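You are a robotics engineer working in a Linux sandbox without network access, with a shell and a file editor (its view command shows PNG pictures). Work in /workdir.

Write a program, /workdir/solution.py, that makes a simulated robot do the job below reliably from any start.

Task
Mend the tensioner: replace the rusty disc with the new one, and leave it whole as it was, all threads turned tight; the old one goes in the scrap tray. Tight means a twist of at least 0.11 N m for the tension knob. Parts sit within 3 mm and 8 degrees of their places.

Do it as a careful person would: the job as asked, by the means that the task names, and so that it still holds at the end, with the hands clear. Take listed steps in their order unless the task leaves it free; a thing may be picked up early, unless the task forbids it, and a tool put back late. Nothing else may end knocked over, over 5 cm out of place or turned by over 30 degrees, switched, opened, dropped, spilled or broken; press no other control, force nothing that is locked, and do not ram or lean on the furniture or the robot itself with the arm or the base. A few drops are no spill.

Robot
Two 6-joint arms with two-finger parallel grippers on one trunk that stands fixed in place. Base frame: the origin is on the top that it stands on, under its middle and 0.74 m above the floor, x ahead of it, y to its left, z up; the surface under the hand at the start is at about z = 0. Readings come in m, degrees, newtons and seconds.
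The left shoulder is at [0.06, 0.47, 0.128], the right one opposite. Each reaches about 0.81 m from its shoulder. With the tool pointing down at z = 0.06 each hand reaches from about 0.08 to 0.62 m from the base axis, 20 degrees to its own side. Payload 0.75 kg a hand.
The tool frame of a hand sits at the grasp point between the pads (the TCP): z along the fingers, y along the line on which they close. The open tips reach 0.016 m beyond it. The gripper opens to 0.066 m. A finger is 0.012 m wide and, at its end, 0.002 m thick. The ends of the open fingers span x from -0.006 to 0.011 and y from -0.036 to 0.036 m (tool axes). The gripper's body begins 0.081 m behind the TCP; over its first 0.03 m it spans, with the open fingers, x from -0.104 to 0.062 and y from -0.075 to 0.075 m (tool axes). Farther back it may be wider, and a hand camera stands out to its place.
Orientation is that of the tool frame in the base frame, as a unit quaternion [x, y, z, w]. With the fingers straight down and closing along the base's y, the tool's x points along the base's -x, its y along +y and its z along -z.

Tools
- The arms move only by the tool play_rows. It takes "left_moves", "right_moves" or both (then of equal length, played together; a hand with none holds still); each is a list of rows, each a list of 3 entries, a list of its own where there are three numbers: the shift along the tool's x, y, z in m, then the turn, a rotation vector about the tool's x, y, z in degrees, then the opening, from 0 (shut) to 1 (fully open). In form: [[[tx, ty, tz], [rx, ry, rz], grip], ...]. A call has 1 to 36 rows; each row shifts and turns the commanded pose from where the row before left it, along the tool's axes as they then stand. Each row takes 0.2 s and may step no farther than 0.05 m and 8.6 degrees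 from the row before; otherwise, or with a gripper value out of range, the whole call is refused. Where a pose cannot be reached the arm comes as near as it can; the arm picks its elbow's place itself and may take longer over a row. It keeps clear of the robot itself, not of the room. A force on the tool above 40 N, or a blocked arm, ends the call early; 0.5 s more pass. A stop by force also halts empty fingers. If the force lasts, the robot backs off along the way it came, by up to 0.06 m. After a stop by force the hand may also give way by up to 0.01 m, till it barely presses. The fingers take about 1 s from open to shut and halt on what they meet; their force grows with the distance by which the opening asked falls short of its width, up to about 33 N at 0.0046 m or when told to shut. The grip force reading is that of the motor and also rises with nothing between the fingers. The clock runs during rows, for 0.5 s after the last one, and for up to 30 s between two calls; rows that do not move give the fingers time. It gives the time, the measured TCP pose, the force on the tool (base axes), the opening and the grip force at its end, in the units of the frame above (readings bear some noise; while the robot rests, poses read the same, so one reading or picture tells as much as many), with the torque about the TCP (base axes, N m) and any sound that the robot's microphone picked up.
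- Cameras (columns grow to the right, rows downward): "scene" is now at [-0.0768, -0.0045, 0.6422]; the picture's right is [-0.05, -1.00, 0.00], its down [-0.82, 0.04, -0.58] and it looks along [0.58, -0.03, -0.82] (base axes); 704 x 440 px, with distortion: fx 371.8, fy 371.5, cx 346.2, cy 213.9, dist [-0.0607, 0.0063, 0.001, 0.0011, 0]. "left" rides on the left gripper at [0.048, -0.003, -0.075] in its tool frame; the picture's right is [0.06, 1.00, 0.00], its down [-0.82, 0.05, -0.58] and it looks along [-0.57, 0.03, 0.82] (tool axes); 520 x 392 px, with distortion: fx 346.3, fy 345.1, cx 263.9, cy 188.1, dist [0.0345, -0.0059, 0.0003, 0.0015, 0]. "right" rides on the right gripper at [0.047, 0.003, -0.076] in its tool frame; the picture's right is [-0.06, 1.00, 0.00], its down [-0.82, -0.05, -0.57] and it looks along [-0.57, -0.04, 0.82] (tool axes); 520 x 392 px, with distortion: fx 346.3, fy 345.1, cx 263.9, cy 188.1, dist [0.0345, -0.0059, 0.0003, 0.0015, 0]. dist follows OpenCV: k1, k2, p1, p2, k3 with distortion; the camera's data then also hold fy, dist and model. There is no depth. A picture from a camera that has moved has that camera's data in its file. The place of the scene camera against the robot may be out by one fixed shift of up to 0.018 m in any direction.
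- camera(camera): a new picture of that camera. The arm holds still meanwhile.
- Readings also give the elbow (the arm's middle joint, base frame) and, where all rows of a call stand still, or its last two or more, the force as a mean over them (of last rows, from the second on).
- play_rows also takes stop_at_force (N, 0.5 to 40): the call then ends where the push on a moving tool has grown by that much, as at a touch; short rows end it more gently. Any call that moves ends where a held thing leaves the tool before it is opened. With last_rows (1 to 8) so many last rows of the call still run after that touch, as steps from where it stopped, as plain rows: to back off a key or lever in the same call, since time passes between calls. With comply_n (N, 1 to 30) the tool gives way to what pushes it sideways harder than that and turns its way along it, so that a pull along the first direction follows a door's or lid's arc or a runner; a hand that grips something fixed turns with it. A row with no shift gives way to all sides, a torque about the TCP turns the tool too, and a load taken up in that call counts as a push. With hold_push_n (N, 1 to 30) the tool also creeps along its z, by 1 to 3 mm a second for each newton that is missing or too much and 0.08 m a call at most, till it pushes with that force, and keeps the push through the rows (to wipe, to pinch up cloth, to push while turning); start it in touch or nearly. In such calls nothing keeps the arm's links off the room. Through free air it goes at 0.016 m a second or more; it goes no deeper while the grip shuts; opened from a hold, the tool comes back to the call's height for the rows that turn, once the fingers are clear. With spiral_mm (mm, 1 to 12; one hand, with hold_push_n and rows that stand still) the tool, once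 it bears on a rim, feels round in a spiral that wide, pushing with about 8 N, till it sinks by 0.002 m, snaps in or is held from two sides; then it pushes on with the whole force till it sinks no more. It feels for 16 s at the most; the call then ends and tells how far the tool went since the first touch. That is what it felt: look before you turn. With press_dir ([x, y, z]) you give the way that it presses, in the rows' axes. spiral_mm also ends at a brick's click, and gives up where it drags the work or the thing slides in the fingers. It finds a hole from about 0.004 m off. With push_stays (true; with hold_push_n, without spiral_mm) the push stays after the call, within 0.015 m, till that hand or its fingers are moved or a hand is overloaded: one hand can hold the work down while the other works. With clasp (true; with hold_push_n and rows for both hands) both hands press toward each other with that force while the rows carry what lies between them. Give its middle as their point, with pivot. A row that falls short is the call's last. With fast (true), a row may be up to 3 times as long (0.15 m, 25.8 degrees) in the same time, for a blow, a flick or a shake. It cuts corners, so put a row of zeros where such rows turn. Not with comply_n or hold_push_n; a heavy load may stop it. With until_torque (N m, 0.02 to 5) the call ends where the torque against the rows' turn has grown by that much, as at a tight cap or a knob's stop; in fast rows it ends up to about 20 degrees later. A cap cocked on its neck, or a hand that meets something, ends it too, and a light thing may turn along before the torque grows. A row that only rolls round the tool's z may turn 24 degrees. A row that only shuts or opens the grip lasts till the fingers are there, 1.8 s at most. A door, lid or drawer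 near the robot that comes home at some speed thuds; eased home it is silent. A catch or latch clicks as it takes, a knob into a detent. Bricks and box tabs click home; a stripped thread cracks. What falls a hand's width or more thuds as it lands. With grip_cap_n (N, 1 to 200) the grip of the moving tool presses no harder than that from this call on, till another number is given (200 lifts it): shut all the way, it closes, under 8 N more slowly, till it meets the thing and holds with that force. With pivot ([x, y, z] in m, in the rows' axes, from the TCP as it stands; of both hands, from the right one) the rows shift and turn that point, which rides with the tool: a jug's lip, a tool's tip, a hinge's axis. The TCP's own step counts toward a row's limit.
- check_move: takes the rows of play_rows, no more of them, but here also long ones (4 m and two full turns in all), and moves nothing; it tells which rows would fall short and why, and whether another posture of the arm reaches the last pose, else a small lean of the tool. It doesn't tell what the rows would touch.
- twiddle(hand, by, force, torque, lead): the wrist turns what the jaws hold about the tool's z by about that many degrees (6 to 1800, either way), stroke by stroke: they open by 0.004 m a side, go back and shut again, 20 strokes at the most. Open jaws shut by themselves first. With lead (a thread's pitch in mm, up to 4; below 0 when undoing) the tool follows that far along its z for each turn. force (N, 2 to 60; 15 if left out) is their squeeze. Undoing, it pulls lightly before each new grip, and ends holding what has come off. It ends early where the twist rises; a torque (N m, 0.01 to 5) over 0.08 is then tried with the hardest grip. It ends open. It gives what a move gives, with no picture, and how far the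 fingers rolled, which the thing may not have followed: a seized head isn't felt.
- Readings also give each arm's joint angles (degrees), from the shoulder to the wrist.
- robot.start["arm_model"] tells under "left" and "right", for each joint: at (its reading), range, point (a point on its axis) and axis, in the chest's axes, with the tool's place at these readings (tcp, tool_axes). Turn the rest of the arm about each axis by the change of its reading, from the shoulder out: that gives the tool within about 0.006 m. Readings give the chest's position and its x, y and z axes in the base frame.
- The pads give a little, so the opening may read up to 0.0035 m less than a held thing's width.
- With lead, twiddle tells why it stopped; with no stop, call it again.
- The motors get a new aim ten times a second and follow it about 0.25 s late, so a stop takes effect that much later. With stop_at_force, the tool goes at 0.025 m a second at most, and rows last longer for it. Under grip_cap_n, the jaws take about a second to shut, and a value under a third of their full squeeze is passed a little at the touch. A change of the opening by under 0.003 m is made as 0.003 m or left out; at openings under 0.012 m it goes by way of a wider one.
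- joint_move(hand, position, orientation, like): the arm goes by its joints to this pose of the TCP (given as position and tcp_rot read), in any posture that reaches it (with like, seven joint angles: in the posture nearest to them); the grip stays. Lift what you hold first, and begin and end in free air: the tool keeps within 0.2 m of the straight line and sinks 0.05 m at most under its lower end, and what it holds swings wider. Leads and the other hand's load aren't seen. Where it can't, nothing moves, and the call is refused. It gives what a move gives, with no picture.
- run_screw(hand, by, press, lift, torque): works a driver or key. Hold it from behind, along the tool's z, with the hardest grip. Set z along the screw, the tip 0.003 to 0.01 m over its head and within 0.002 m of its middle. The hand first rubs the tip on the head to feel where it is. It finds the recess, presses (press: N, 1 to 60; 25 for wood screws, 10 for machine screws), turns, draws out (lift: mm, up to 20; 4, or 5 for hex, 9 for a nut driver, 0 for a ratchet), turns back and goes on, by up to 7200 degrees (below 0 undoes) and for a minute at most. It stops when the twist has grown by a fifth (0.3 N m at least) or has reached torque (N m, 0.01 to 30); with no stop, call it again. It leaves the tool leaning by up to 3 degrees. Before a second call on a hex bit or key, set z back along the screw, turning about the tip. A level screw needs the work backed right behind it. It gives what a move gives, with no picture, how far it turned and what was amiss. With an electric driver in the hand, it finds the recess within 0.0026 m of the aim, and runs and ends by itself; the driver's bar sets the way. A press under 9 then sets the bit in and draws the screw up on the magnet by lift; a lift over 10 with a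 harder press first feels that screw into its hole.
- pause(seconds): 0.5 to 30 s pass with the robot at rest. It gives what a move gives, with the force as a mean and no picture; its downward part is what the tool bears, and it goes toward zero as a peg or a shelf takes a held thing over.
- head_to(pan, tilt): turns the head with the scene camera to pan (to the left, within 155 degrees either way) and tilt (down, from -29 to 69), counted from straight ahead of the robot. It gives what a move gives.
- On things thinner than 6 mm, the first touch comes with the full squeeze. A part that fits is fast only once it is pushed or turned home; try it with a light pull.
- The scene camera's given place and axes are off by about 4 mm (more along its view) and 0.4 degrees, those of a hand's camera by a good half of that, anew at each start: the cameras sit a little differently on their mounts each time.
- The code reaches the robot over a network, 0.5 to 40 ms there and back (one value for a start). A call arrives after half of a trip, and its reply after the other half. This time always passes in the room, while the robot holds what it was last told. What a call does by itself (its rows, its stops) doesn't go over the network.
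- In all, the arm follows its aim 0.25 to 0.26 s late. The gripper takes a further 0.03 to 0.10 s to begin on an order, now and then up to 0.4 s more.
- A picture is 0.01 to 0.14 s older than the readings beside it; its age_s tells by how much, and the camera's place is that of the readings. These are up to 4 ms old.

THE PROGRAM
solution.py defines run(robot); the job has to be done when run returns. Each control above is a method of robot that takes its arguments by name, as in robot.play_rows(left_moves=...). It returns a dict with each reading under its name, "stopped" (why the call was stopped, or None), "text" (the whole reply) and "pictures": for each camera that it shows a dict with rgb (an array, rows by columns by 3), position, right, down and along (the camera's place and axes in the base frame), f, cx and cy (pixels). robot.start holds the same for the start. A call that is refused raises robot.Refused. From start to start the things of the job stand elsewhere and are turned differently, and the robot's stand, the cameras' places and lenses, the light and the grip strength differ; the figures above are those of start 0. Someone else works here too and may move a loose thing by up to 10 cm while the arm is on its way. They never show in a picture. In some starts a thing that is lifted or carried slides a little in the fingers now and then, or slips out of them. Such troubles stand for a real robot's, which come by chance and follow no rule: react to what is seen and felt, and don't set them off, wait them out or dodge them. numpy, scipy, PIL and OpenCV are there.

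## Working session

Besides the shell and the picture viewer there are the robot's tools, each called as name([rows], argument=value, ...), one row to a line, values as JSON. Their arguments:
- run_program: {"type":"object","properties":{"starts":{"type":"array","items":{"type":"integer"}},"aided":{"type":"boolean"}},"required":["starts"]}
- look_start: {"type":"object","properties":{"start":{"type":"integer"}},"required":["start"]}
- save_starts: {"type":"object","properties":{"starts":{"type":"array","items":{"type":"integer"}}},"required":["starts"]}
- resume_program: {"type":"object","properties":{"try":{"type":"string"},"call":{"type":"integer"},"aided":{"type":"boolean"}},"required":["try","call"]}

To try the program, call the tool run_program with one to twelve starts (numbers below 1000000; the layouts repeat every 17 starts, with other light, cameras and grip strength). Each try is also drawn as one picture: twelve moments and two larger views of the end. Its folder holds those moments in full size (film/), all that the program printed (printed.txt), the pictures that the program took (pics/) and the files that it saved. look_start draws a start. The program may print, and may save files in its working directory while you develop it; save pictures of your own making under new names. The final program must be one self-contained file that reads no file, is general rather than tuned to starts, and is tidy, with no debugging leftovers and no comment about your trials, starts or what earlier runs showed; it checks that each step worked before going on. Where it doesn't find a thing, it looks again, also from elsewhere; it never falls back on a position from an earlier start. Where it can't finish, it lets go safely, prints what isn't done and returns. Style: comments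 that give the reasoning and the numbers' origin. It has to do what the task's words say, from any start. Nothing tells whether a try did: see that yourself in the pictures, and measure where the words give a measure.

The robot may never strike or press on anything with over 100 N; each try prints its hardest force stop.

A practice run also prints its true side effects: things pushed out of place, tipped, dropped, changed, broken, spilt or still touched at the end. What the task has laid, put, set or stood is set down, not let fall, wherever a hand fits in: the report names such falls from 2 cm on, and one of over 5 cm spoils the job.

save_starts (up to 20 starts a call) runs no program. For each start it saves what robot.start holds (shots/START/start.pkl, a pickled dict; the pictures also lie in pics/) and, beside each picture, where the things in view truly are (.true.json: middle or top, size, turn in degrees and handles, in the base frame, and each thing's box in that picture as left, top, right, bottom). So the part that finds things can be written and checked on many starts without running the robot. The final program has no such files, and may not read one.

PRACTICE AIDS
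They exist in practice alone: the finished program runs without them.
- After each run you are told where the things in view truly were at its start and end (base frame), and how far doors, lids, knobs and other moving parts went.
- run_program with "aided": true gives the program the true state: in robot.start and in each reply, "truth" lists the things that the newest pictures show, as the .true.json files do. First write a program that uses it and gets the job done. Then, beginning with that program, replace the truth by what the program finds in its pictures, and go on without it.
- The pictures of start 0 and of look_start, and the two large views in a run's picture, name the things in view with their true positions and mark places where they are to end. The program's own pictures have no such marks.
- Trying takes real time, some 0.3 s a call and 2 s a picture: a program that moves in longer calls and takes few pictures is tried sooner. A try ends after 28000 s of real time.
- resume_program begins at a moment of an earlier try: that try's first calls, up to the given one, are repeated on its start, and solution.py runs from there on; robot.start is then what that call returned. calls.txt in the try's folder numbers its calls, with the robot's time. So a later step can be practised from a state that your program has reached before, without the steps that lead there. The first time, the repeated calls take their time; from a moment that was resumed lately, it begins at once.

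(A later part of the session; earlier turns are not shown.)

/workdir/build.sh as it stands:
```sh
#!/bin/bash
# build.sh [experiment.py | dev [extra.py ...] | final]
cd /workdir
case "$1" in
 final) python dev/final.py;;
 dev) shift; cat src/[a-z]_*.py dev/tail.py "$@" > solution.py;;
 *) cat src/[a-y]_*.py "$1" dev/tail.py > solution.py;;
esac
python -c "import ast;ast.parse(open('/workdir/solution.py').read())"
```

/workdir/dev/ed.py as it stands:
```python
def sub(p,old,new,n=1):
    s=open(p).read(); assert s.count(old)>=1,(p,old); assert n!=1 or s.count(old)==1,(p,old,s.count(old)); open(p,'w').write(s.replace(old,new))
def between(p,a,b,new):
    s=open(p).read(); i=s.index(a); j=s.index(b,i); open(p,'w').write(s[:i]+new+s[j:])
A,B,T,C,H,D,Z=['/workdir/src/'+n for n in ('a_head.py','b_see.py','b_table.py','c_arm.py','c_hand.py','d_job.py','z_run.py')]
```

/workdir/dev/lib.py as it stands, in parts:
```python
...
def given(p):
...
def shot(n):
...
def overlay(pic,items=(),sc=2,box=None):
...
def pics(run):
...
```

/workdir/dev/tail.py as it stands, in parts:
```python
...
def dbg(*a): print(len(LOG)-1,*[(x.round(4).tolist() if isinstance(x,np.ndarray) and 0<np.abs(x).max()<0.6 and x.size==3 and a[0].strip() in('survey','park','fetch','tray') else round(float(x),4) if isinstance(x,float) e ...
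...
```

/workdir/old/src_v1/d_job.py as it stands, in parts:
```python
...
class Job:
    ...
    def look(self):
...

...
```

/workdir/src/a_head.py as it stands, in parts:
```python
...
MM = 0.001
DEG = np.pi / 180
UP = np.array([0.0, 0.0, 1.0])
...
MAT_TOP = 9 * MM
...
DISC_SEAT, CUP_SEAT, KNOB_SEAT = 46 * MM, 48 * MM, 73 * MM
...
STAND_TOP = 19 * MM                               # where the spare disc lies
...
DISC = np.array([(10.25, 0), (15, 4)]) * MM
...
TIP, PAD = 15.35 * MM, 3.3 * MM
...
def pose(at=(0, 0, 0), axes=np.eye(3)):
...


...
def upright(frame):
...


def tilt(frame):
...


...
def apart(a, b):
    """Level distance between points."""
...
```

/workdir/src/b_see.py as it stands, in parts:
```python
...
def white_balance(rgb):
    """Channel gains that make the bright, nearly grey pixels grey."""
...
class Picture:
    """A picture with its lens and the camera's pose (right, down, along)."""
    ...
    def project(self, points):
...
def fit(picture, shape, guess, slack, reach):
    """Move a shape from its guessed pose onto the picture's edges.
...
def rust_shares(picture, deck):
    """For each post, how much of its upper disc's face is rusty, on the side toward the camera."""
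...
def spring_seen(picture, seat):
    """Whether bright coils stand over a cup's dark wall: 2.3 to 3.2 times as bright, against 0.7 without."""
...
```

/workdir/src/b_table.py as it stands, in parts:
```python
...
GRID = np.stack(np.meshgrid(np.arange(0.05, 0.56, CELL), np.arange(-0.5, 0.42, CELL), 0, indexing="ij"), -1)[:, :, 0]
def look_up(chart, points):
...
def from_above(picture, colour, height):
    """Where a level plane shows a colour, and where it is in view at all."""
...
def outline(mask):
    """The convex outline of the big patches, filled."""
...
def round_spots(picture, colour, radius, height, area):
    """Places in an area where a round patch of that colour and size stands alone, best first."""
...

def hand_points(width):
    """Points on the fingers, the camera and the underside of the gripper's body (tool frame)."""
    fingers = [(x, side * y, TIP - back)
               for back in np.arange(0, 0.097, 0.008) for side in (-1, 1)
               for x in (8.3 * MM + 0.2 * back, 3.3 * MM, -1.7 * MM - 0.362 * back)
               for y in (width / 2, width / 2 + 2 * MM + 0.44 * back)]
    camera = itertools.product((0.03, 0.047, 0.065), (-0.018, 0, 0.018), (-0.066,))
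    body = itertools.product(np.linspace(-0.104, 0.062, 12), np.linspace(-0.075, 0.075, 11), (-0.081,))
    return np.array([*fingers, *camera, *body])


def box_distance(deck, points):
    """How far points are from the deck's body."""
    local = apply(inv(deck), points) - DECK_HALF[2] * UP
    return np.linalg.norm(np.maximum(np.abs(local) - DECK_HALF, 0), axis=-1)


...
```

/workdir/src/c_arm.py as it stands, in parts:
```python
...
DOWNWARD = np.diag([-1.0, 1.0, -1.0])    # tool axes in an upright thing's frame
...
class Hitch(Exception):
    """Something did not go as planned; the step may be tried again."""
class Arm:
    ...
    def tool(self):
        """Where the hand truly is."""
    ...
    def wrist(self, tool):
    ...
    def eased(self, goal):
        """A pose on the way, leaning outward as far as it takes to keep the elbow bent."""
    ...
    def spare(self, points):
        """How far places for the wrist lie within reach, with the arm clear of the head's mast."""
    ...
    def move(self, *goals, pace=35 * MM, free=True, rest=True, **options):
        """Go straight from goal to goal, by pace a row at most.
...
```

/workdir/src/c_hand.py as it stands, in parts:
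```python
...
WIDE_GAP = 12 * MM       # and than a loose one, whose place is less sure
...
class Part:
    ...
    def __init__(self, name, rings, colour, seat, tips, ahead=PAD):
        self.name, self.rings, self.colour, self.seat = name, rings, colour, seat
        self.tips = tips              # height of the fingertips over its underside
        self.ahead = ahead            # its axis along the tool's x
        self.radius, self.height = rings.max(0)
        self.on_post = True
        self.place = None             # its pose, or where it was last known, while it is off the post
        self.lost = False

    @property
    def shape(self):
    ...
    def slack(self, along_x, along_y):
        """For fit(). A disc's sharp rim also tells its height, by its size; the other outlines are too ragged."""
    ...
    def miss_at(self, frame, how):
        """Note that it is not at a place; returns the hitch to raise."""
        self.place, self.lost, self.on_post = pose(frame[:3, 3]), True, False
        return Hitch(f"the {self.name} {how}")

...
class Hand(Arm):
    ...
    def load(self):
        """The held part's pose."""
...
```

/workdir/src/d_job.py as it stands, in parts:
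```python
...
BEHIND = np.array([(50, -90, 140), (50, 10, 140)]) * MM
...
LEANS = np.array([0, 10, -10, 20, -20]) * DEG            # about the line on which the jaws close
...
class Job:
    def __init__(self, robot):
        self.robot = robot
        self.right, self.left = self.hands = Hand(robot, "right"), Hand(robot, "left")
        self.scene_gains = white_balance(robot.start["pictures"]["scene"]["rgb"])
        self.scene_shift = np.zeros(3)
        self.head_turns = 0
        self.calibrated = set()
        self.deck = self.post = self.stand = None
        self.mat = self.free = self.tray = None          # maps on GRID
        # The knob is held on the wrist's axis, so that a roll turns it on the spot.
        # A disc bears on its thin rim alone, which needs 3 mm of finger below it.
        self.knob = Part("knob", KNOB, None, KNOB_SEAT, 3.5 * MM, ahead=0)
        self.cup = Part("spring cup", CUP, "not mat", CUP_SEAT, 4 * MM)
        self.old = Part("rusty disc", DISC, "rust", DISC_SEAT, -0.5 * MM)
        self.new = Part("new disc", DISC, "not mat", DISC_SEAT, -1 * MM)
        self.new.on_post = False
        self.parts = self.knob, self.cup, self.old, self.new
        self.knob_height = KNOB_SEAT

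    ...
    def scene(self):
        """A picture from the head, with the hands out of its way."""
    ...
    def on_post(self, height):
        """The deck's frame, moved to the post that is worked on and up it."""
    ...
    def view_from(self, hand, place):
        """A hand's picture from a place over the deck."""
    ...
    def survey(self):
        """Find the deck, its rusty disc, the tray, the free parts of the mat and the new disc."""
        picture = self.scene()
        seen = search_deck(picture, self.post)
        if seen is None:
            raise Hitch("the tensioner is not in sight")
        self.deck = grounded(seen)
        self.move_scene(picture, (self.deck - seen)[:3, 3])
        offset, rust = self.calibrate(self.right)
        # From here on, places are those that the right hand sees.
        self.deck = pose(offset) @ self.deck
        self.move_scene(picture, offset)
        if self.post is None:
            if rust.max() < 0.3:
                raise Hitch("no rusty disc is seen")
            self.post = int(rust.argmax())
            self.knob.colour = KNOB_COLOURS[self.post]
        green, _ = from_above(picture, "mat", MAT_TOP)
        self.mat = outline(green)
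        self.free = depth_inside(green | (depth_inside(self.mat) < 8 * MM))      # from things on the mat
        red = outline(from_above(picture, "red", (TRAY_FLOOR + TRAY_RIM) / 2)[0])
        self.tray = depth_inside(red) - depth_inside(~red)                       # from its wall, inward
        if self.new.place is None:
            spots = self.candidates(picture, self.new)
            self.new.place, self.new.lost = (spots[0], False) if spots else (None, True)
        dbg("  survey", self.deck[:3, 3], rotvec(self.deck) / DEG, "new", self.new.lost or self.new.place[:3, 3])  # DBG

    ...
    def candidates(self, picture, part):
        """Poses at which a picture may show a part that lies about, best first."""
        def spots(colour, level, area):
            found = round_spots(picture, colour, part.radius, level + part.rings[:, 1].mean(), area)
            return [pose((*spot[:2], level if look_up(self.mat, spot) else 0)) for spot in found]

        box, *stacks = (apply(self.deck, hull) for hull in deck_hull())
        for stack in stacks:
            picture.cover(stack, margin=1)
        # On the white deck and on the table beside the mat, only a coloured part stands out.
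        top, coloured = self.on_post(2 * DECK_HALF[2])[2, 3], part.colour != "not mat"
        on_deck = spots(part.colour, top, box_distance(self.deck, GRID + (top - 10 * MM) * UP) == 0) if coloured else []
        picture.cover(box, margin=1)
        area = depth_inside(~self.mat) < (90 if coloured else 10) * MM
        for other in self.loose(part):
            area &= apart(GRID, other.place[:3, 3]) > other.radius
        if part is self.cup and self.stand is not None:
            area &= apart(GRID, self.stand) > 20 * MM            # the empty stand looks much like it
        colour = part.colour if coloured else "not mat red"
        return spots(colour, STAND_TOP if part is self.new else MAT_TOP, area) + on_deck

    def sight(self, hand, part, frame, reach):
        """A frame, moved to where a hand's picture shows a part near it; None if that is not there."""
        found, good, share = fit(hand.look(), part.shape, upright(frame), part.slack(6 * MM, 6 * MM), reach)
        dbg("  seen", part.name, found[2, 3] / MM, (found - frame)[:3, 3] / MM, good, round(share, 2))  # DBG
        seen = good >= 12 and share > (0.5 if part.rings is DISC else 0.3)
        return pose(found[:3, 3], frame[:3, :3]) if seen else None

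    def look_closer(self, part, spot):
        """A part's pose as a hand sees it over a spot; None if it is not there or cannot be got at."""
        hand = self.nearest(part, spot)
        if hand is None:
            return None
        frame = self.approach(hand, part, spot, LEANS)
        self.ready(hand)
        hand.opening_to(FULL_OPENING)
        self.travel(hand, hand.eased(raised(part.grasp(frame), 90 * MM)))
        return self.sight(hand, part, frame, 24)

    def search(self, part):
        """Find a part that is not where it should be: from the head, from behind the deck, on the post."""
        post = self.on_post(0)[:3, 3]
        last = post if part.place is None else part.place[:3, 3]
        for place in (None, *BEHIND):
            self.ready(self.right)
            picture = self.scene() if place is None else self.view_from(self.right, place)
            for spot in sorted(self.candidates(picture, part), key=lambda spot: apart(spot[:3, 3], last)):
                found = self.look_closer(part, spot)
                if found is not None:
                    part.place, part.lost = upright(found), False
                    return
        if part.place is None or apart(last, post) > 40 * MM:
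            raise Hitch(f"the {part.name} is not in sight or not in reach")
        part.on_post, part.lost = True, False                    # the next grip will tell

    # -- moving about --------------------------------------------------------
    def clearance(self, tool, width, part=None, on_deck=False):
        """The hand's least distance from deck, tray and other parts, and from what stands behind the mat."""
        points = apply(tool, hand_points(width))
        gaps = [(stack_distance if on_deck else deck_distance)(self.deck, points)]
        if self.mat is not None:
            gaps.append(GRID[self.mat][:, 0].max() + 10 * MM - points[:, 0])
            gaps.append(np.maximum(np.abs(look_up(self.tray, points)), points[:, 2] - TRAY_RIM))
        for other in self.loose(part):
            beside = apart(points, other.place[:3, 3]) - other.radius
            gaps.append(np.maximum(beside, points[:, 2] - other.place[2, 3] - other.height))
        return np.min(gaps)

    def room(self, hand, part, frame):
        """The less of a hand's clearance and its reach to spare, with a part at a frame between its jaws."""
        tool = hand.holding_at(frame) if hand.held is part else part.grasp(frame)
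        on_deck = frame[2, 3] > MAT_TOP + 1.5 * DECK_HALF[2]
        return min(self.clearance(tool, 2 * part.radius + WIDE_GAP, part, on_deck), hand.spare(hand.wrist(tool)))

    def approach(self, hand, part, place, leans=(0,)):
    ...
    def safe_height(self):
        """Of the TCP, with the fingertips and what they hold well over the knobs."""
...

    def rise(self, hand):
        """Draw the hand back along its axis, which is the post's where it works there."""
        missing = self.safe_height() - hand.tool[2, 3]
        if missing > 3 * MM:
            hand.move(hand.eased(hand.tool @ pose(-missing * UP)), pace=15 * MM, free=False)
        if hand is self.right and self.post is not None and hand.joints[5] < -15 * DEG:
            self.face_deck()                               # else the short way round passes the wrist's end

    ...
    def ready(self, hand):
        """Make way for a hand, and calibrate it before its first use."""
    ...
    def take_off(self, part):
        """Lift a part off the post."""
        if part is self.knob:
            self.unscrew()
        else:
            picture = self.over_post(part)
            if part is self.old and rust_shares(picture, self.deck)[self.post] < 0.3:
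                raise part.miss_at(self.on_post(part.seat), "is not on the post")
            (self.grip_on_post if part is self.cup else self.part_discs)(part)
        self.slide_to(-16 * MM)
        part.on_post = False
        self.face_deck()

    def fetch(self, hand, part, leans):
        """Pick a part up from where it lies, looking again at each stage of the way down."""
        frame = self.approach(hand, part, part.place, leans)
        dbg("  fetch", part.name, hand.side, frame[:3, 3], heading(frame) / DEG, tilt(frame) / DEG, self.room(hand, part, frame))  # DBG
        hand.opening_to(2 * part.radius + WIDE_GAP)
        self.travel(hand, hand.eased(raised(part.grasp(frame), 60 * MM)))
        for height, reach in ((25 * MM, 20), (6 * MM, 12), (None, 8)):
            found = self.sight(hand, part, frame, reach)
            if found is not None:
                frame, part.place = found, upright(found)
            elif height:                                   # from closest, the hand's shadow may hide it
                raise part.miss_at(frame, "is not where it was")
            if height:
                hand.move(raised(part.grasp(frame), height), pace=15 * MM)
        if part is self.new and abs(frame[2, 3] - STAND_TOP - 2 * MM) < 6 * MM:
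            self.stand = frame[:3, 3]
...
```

View /tmp/a.png

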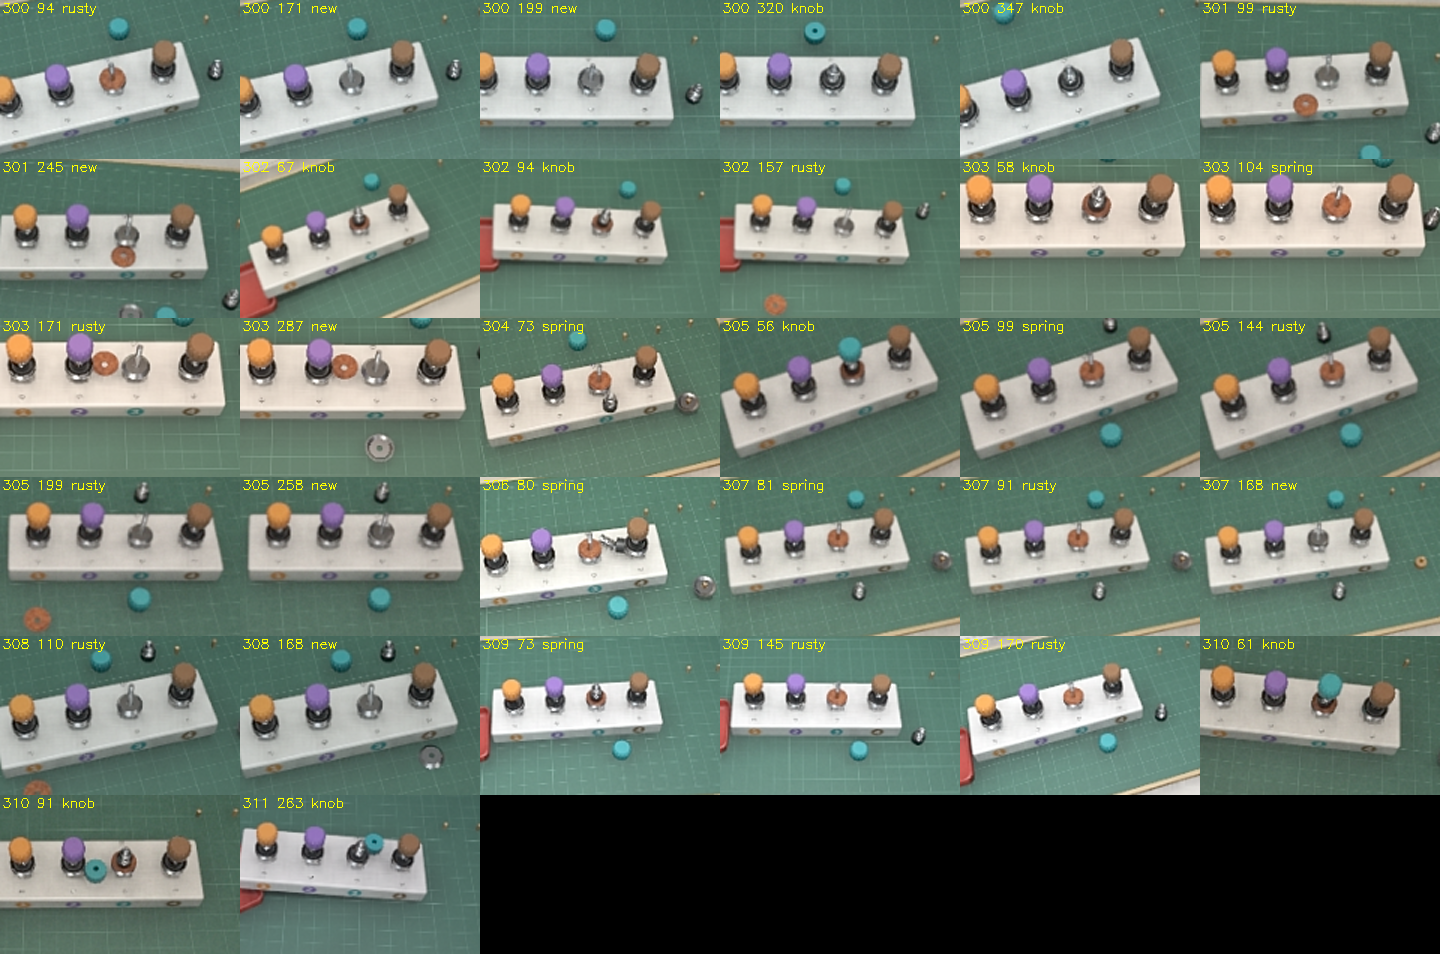

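```bash
cd /workdir; grep "!!" runs/019_start309/dbg.txt | head -3; cat > /tmp/t5.py <<'EOF'
import sys; sys.path.insert(0,'/workdir/dev')
from lib import *
L=load('019_start309'); print(L[87][2]['text'][:900]); print(L[86][0],L[85][2]['right_position'],L[85][2]['left_position'])
st,tr=shot(4); d=st['pictures']['scene']; print(d['position'])
im=(255*(d['rgb']/255)**0.6).astype('u1')
cv2.imwrite('/tmp/a.png',cv2.resize(im[0:330,100:620],None,fx=2.6,fy=2.6,interpolation=cv2.INTER_CUBIC)[...,::-1])
EOF
python /tmp/t5.py
```

```text
87 !! play_rows 143.7 ["right hand out of reach, approached as far as the arm can: row 3 (row 3: the arm would meet the robot's body; short by 0.004 m and 0.0 degrees)"]
88 !! play_rows 144.4 ["right hand out of reach, approached as far as the arm can: row 1 (row 1: the arm would meet the robot's body; short by 0.013 m and 2.0 degrees)"]
89 !! play_rows 145.8 ["right hand out of reach, approached as far as the arm can: row 4 (row 4: the arm would meet the robot's body; short by 0.012 m and 2.0 degrees)"]
time: 143.7
left_position: [0.2506, 0.4007, 0.2792]
left_tcp_rot: [0.002, 1.0, -0.007, -0.002]
left_contact_force: [0.3, 0.2, 0.1]
left_ft_torque: [0.02, 0.06, 0.01]
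left_grip_width: 0.066
left_finger_force: 0.1
left_joint angles: [19.2, -28.7, 0.0, 107.3, 0.9, 101.3, 19.1]
left_elbow: [-0.0269, 0.5001, 0.4201]
right_position: [0.2151, -0.0967, 0.1243]
right_tcp_rot: [0.011, 0.985, 0.007, 0.17]
right_contact_force: [0.4, 0.4, -1.4]
right_ft_torque: [0.06, -0.02, 0.05]
right_grip_width: 0.066
right_finger_force: 0.1
right_joint angles: [76.7, 7.9, 0.0, 102.5, -20.8, 65.8, 85.9]
right_elbow: [0.0829, -0.373, 0.417]
right hand out of reach, approached as far as the arm can: row 3 (row 3: the arm would meet the robot's body; short by 0.004 m and 0.0 degrees)
right joints allow a turn about the tool's z of: [90.0, -30.0]
chest position: [-0.0, -0.0001, 0.1282]
chest axes: [[1.0, 0.0, 0.0], [0
camera [0.2196, -0.0969, 0.114] [0.2506, 0.4007, 0.2792]
[-0.0853 -0.029   0.6386]
```

View /tmp/a.png

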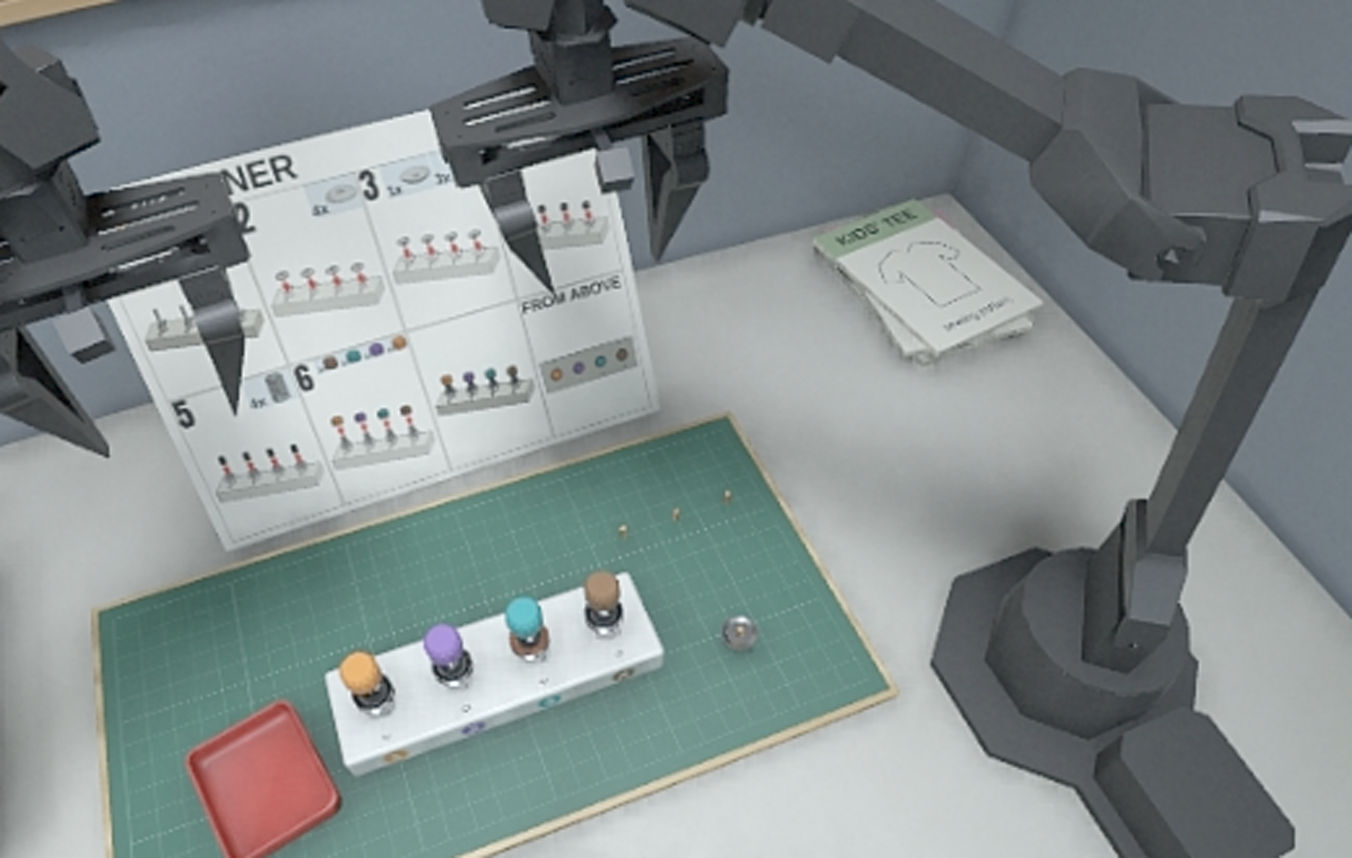

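```bash
cd /workdir; ls runs/018_start212/film; cat > /tmp/t6.py <<'EOF'
import cv2,glob,numpy as np
f=sorted(glob.glob('/workdir/runs/018_start212/film/*.png')); ims=[]
for k in (2,4,5,10):
    im=cv2.imread(f[k]); print(f[k],im.shape); s=im.shape[1]/704
    im=im[int(60*s):int(290*s),int(290*s):int(540*s)]; ims.append(cv2.resize((255*(im/255)**0.5).astype('u1'),(625,575),interpolation=cv2.INTER_CUBIC))
cv2.imwrite('/tmp/a.png',np.vstack([np.hstack(ims[:2]),np.hstack(ims[2:])]))
EOF
python /tmp/t6.py
```

```text
00_0s.png
01_28s.png
02_51s.png
03_84s.png
04_122s.png
05_156s.png
06_223s.png
07_258s.png
08_328s.png
09_459s.png
10_510s.png
11_579s.png
/workdir/runs/018_start212/film/02_51s.png (400, 640, 3)
/workdir/runs/018_start212/film/04_122s.png (400, 640, 3)
/workdir/runs/018_start212/film/05_156s.png (400, 640, 3)
/workdir/runs/018_start212/film/10_510s.png (400, 640, 3)
```

View /tmp/a.png

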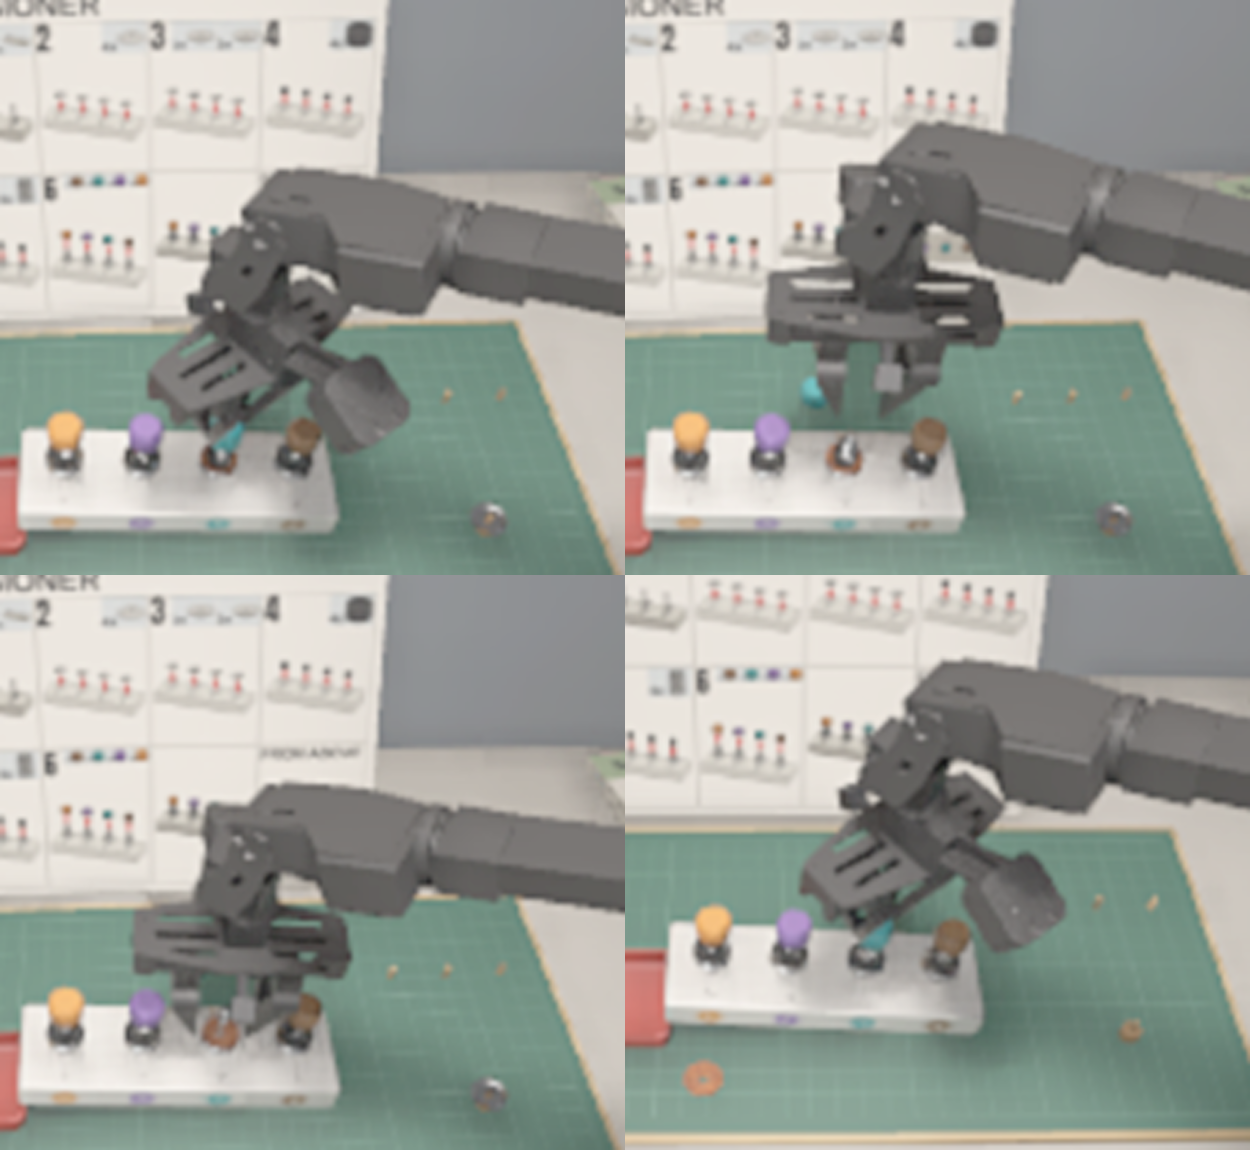

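```bash
cd /workdir; cat > /tmp/t7.py <<'EOF'
import sys; sys.path.insert(0,'/workdir/dev')
from lib import *
ims=[]
for run in ('018_start212','018_start208','018_start205','018_start200'):
    L=load(run); j=next(j for j in range(len(L)) if L[j][0]=='camera'); d=L[j][2]['pictures']['scene']; p=Picture(d,given(d),white_balance(d['rgb']))
    green,_=from_above(p,'mat',MAT_TOP); m=outline(green); far=GRID[m][:,0].max(); ym=GRID[m][:,1]
    # rectify on vertical planes is ambiguous; draw lines on the table at far+0..60mm and verticals
    im=cv2.resize(np.clip(p.rgb,0,255).astype('u1'),None,fx=2,fy=2,interpolation=cv2.INTER_CUBIC)
    yc=(ym.max()+ym.min())/2
    for dx,c in ((0.03,(255,0,0)),(0.06,(0,0,255))):
        pts=p.project(np.array([[far+dx,yc+y,0] for y in np.linspace(-0.3,0.3,30)])); cv2.polylines(im,[((pts+.5)*2).astype(np.int32)],False,c,1)
    for y in np.arange(-0.25,0.26,0.05):
        pts=p.project(np.array([[far+0.04,yc+y,z] for z in np.linspace(0,0.3,10)])); cv2.polylines(im,[((pts+.5)*2).astype(np.int32)],False,(0,200,0),1)
    c=(p.project(np.array([far,yc,0.08]))*2).astype(int); print(run,far,ym.min(),ym.max(),GRID[m][:,0].min())
    y0=max(c[1]-220,0); ims.append(im[y0:y0+380,c[0]-330:c[0]+330])
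cv2.imwrite('/tmp/a.png',np.vstack([np.hstack(ims[:2]),np.hstack(ims[2:])])[...,::-1])
EOF
python /tmp/t7.py
```

```text
018_start212 0.5000000000000004 -0.3839999999999999 0.20200000000000062 0.19400000000000012
018_start208 0.3980000000000003 -0.32599999999999985 0.2600000000000007 0.09200000000000004
018_start205 0.44800000000000034 -0.35199999999999987 0.24600000000000066 0.11400000000000006
018_start200 0.4980000000000004 -0.43999999999999995 0.15200000000000058 0.1840000000000001
```

View /tmp/a.png

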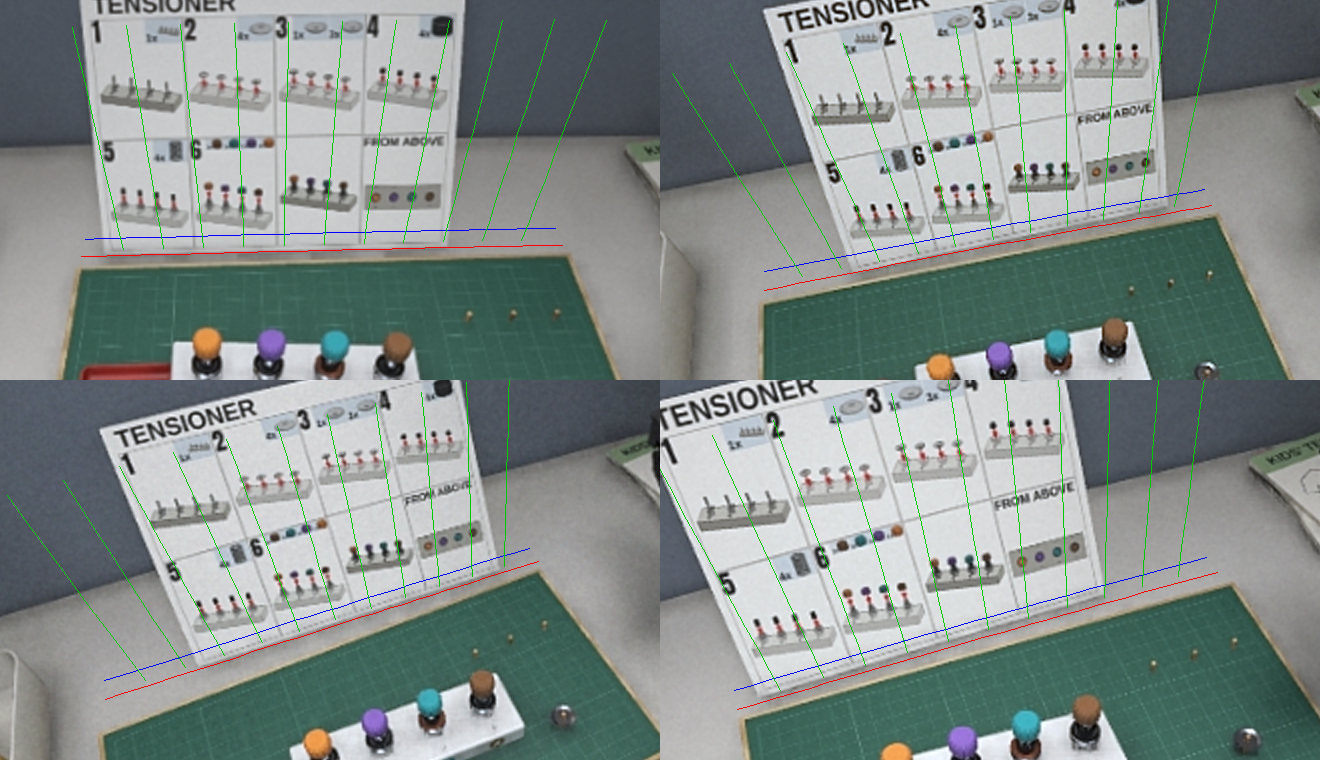

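```bash
cd /workdir; sed -n '/^123   seen/,/^127 HITCH/p' runs/019_start301/dbg.txt | cut -c1-120; grep -v "   move" runs/019_start308/dbg.txt | grep -A8 "fetch new" | tail -9| cut -c1-120;  cat > /tmp/t3.py <<'EOF'
import sys; sys.path.insert(0,'/workdir/dev')
from lib import *
ims=[]
for run,idx in (('019_start301',(123,126,147)),('019_start308',(182,)),('019_start303',(191,208)),('019_start300',(256,)),('019_start307',(192,))):
    P=pics(run)
    for i in idx:
        i=min(P,key=lambda k:abs(k-i)); im=cv2.resize(overlay(P[i],sc=1),(390,294)); cv2.putText(im,f'{run[-3:]} {i}',(4,16),0,0.6,(255,255,0),1); ims.append(im)
cv2.imwrite('/tmp/a.png',np.vstack([np.hstack(ims[:4]),np.hstack(ims[4:])])[...,::-1])
EOF
python /tmp/t3.py
```

```text
123   seen rusty disc 36.6742 [-0.26  0.01 -0.05] 48 1.0
124        move l 4 [ 0.11  0.86 -5.09] F [0.8 1.4 5.3] *
125   touch [-0.09  0.56 -3.99] F [-1.9  2.7 -1.3]
127 !! play_rows 210.4 ['stopped in row 1 (left hand): the held thing left the tool; the commanded pose is now the measu
127   grip rusty disc 210.4 [-0.8   1.66 -8.85] w 0.0122 F [ 0.8 -0.9  0.9]
127 HITCH the rusty disc is not between the jaws
152   fetch new disc right [0.22, -0.258, 0.019] 29.6162 0.0 0.0124
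154   seen new disc 19.2046 [ 0.48 -0.02  0.2 ] 48 1.0
156   seen new disc 19.2886 [-0.38  1.    0.08] 47 0.98
158   seen new disc 19.4106 [-0.07  0.28  0.12] 37 0.77
161   grip new disc 264.4 [-0.5 -0.6 -0.8] w 0.0293 F [ 0.  -0.4  0. ]
163   in hand [ 4.13  0.   15.12] [ 4.03 -0.01 15.36] 25 0.71
165   deck [-0.38 -0.75 -0.03] [-0.    0.    0.58] 57 0.38 [nan 1.  0.9]
165   in hand [ 4.03 -0.01 15.36] [ 4.34 -0.03 14.94] 13 0.37
168 DROP new disc right at [0.27, -0.125, 0.096] post [0.267, -0.123]
```

View /tmp/a.png

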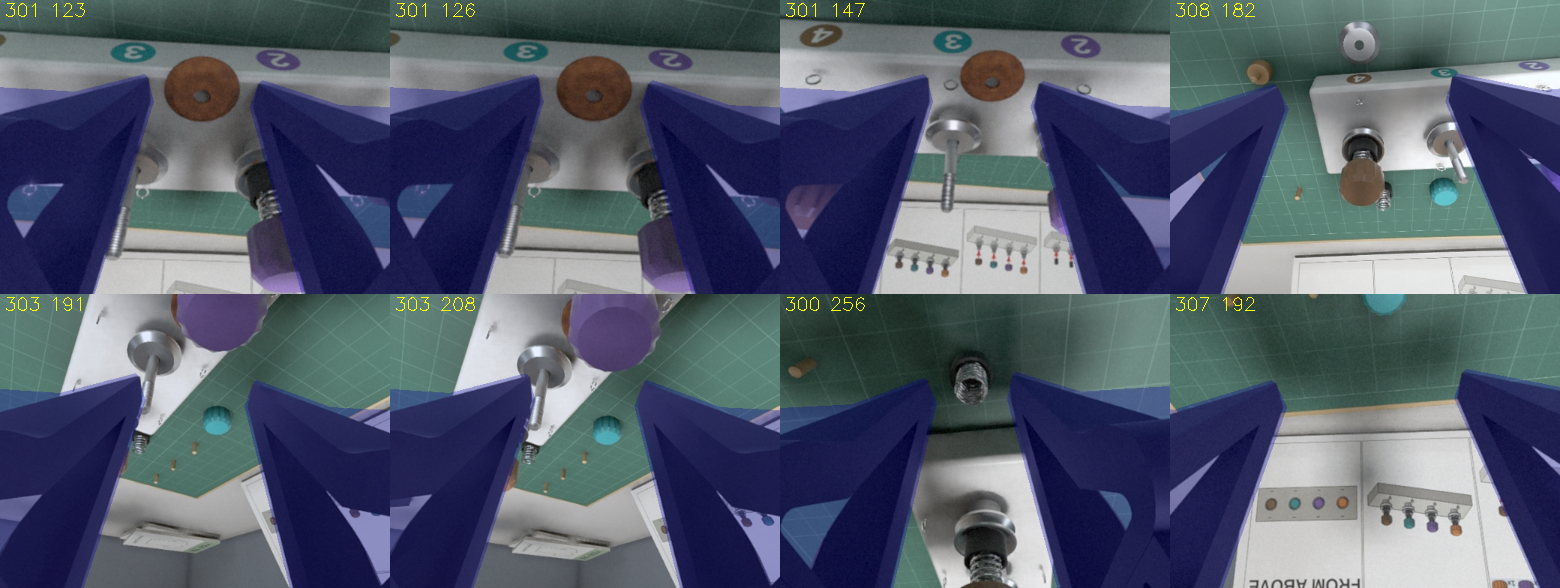

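```bash
cd /workdir
PYTHONPATH=dev python - <<'EOF'
from ed import *
between(T,"def hand_points(width):","def box_distance",'''def hand_points(width):
    """Points on the fingers and under the gripper's camera, rail and housing (tool frame)."""
    fingers = [(x, side * y, TIP - back)
               for back in np.arange(0, 0.097, 0.008) for side in (-1, 1)
               for x in (8.3 * MM + 0.2 * back, 3.3 * MM, -1.7 * MM - 0.362 * back)
               for y in (width / 2, width / 2 + 2 * MM + 0.44 * back)]
    camera = itertools.product((0.03, 0.047, 0.065), (-0.018, 0, 0.018), (-0.066,))
    rail = itertools.product(np.linspace(-0.04, 0.04, 6), np.linspace(-0.075, 0.075, 11), (-0.081,))
    housing = itertools.product(np.linspace(-0.11, -0.05, 5), np.linspace(-0.03, 0.03, 5), (-0.081,))
    return np.array([*fingers, *camera, *rail, *housing])


''')
sub(D,'''            gaps.append(GRID[self.mat][:, 0].max() + 10 * MM - points[:, 0])
''','''            # The card's foot is 30 mm or more behind the mat, and it leans back by 30 degrees.
            gaps.append(self.mat_end + 25 * MM + 0.45 * points[:, 2] - points[:, 0])
''')
sub(D,"and other parts, and from what stands behind the mat.","and other parts, and from the card behind the mat.")
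sub(D,"        self.mat = outline(green)\n","        self.mat = outline(green)\n        if not self.mat.any():\n            raise Hitch(\"the mat is not in sight\")\n        self.mat_end = GRID[self.mat][:, 0].max()\n")
sub(D,"self.deck = self.post = self.stand = None","self.deck = self.post = self.stand = self.mat_end = None")
sub(D,"        if self.mat is not None:\n","        if self.mat_end is not None:\n")
sub(D,'''        return min(self.clearance(tool, 2 * part.radius + WIDE_GAP, part, on_deck), hand.spare(hand.wrist(tool)))
''','''        spare = hand.spare(hand.wrist(tool)) - 1.4 * MM * tilt(tool @ pose(axes=DOWNWARD)) / DEG    # leaning, it is wider
        return min(self.clearance(tool, 2 * part.radius + WIDE_GAP, part, on_deck), spare)
''')
between(D,"    def rise(self, hand):","        if hand is self.right and self.post is not None and hand.joints[5]",'''    def rise(self, hand):
        """Draw the hand up, the way the posts point."""
        missing = self.safe_height() - hand.tool[2, 3]
        if missing > 3 * MM:
            way = UP if self.deck is None else self.deck[:3, 2]
            hand.move(hand.eased(pose(missing * way) @ hand.tool), pace=15 * MM, free=False)
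''')
sub(D,"area &= apart(GRID, other.place[:3, 3]) > other.radius\n","area &= apart(GRID, other.place[:3, 3]) > other.radius + part.radius - 3 * MM\n")
between(D,"        def spots(colour, level, area):","        box, *stacks",'''        def spots(colour, level, area):
            found = round_spots(picture, colour, part.radius, level + part.rings[:, 1].mean(), area)
            return [pose((*spot[:2], level if look_up(self.mat, spot) else 0)) for spot in found]

''')
between(D,"        if part is self.cup and self.stand is not None:","    def sight(",'''        colour, on_stand = part.colour if coloured else "not mat red", []
        # The new disc starts on a stand, and may fall back on it. Empty, that looks much like a part.
        by_stand = area if self.stand is None else apart(GRID, self.stand) < 18 * MM
        if part is self.new:
            on_stand = spots(colour, STAND_TOP, by_stand)
        return on_stand + spots(colour, MAT_TOP, area if coloured or self.stand is None and part is self.cup else area & ~by_stand) + on_deck

''')
between(D,"    def sight(","    def look_closer(",'''    def sight(self, hand, part, frame, reach, least=0.3):
        """A frame, moved to where a hand's picture shows a part near it; None if that is not there.

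        least: the share of its outline that must show; twice as much of a disc's sharp rim.
        """
        found, good, share = fit(hand.look(), part.shape, upright(frame), part.slack(6 * MM, 6 * MM), reach)
        dbg("  seen", part.name, found[2, 3] / MM, (found - frame)[:3, 3] / MM, good, round(share, 2))  # DBG
        seen = good >= 10 and share > least * (2 if part.rings is DISC else 1)
        return pose(found[:3, 3], frame[:3, :3]) if seen else None

''')
sub(D,"found = self.sight(hand, part, frame, reach)\n","found = self.sight(hand, part, frame, reach, 0.2 if height else 0.3)\n")
between(D,"    def search(self","    # -- moving about",'''    def search(self, part):
        """Find a part that is not where it should be: on the post, from the head, from behind the deck."""
        post = self.on_post(0)[:3, 3]
        last = post if part.place is None else part.place[:3, 3]
        if part.lost == "slipped" and apart(last, post) < 25 * MM:
            part.on_post, part.lost = True, None                 # most likely; taking it off will tell
            return
        for place in (None, *BEHIND):
            self.ready(self.right)
            picture = self.scene() if place is None else self.view_from(self.right, place)
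            for spot in sorted(self.candidates(picture, part), key=lambda spot: apart(spot[:3, 3], last)):
                found = self.look_closer(part, spot)
                if found is not None:
                    part.place, part.lost = upright(found), None
                    return
        raise Hitch(f"the {part.name} is not in sight or not in reach")

''')
sub(H,"        self.lost = False\n","        self.lost = None              # how it went missing, until it is found again\n")
sub(H,"pose(frame[:3, 3]), True, False","pose(frame[:3, 3]), how, False")
sub(D,"(spots[0], False) if spots else (None, True)","(spots[0], None) if spots else (None, \"is not seen\")")
sub(D,'''            if part is self.old and rust_shares(picture, self.deck)[self.post] < 0.3:
                raise part.miss_at(self.on_post(part.seat), "is not on the post")
''','''            if (part is self.old and rust_shares(picture, self.deck)[self.post] < 0.3
                    or part is self.cup and not spring_seen(picture, self.on_post(CUP_SEAT))):
                raise part.miss_at(self.on_post(part.seat), "is not on the post")
''')
EOF
grep -n "miss_at" src/*.py | cut -c1-150; sed -n '/def candidates/,/def sight/p' src/d_job.py
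```

```text
src/c_hand.py:42:    def miss_at(self, frame, how):
src/c_hand.py:75:            raise part.miss_at(self.load, "slipped")
src/c_hand.py:92:            raise part.miss_at(frame, "is not between the jaws")
src/d_job.py:332:                raise part.miss_at(self.on_post(part.seat), "is not on the post")
src/d_job.py:349:                raise part.miss_at(frame, "is not where it was")
src/d_job.py:360:                raise part.miss_at(frame, "lies upside down")
src/d_job.py:423:            raise part.miss_at(part.place, "does not stand where it was put")
src/d_job.py:445:            raise part.miss_at(part.place, "is not in the tray")
src/d_job.py:504:            raise self.knob.miss_at(middle, "is not on the post")
src/d_job.py:620:                raise part.miss_at(part.place, "cannot be got at")
src/d_job.py:644:            raise self.knob.miss_at(self.on_post(self.knob_height), "does not sit at its height")
    def candidates(self, picture, part):
        """Poses at which a picture may show a part that lies about, best first."""
        def spots(colour, level, area):
            found = round_spots(picture, colour, part.radius, level + part.rings[:, 1].mean(), area)
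            return [pose((*spot[:2], level if look_up(self.mat, spot) else 0)) for spot in found]

        box, *stacks = (apply(self.deck, hull) for hull in deck_hull())
        for stack in stacks:
            picture.cover(stack, margin=1)
        # On the white deck and on the table beside the mat, only a coloured part stands out.
        top, coloured = self.on_post(2 * DECK_HALF[2])[2, 3], part.colour != "not mat"
        on_deck = spots(part.colour, top, box_distance(self.deck, GRID + (top - 10 * MM) * UP) == 0) if coloured else []
        picture.cover(box, margin=1)
        area = depth_inside(~self.mat) < (90 if coloured else 10) * MM
        for other in self.loose(part):
            area &= apart(GRID, other.place[:3, 3]) > other.radius + part.radius - 3 * MM
        colour, on_stand = part.colour if coloured else "not mat red", []
        # The new disc starts on a stand, and may fall back on it. Empty, that looks much like a part.
        by_stand = area if self.stand is None else apart(GRID, self.stand) < 18 * MM
        if part is self.new:
            on_stand = spots(colour, STAND_TOP, by_stand)
        return on_stand + spots(colour, MAT_TOP, area if coloured or self.stand is None and part is self.cup else area & ~by_stand) + on_deck

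    def sight(self, hand, part, frame, reach, least=0.3):
```

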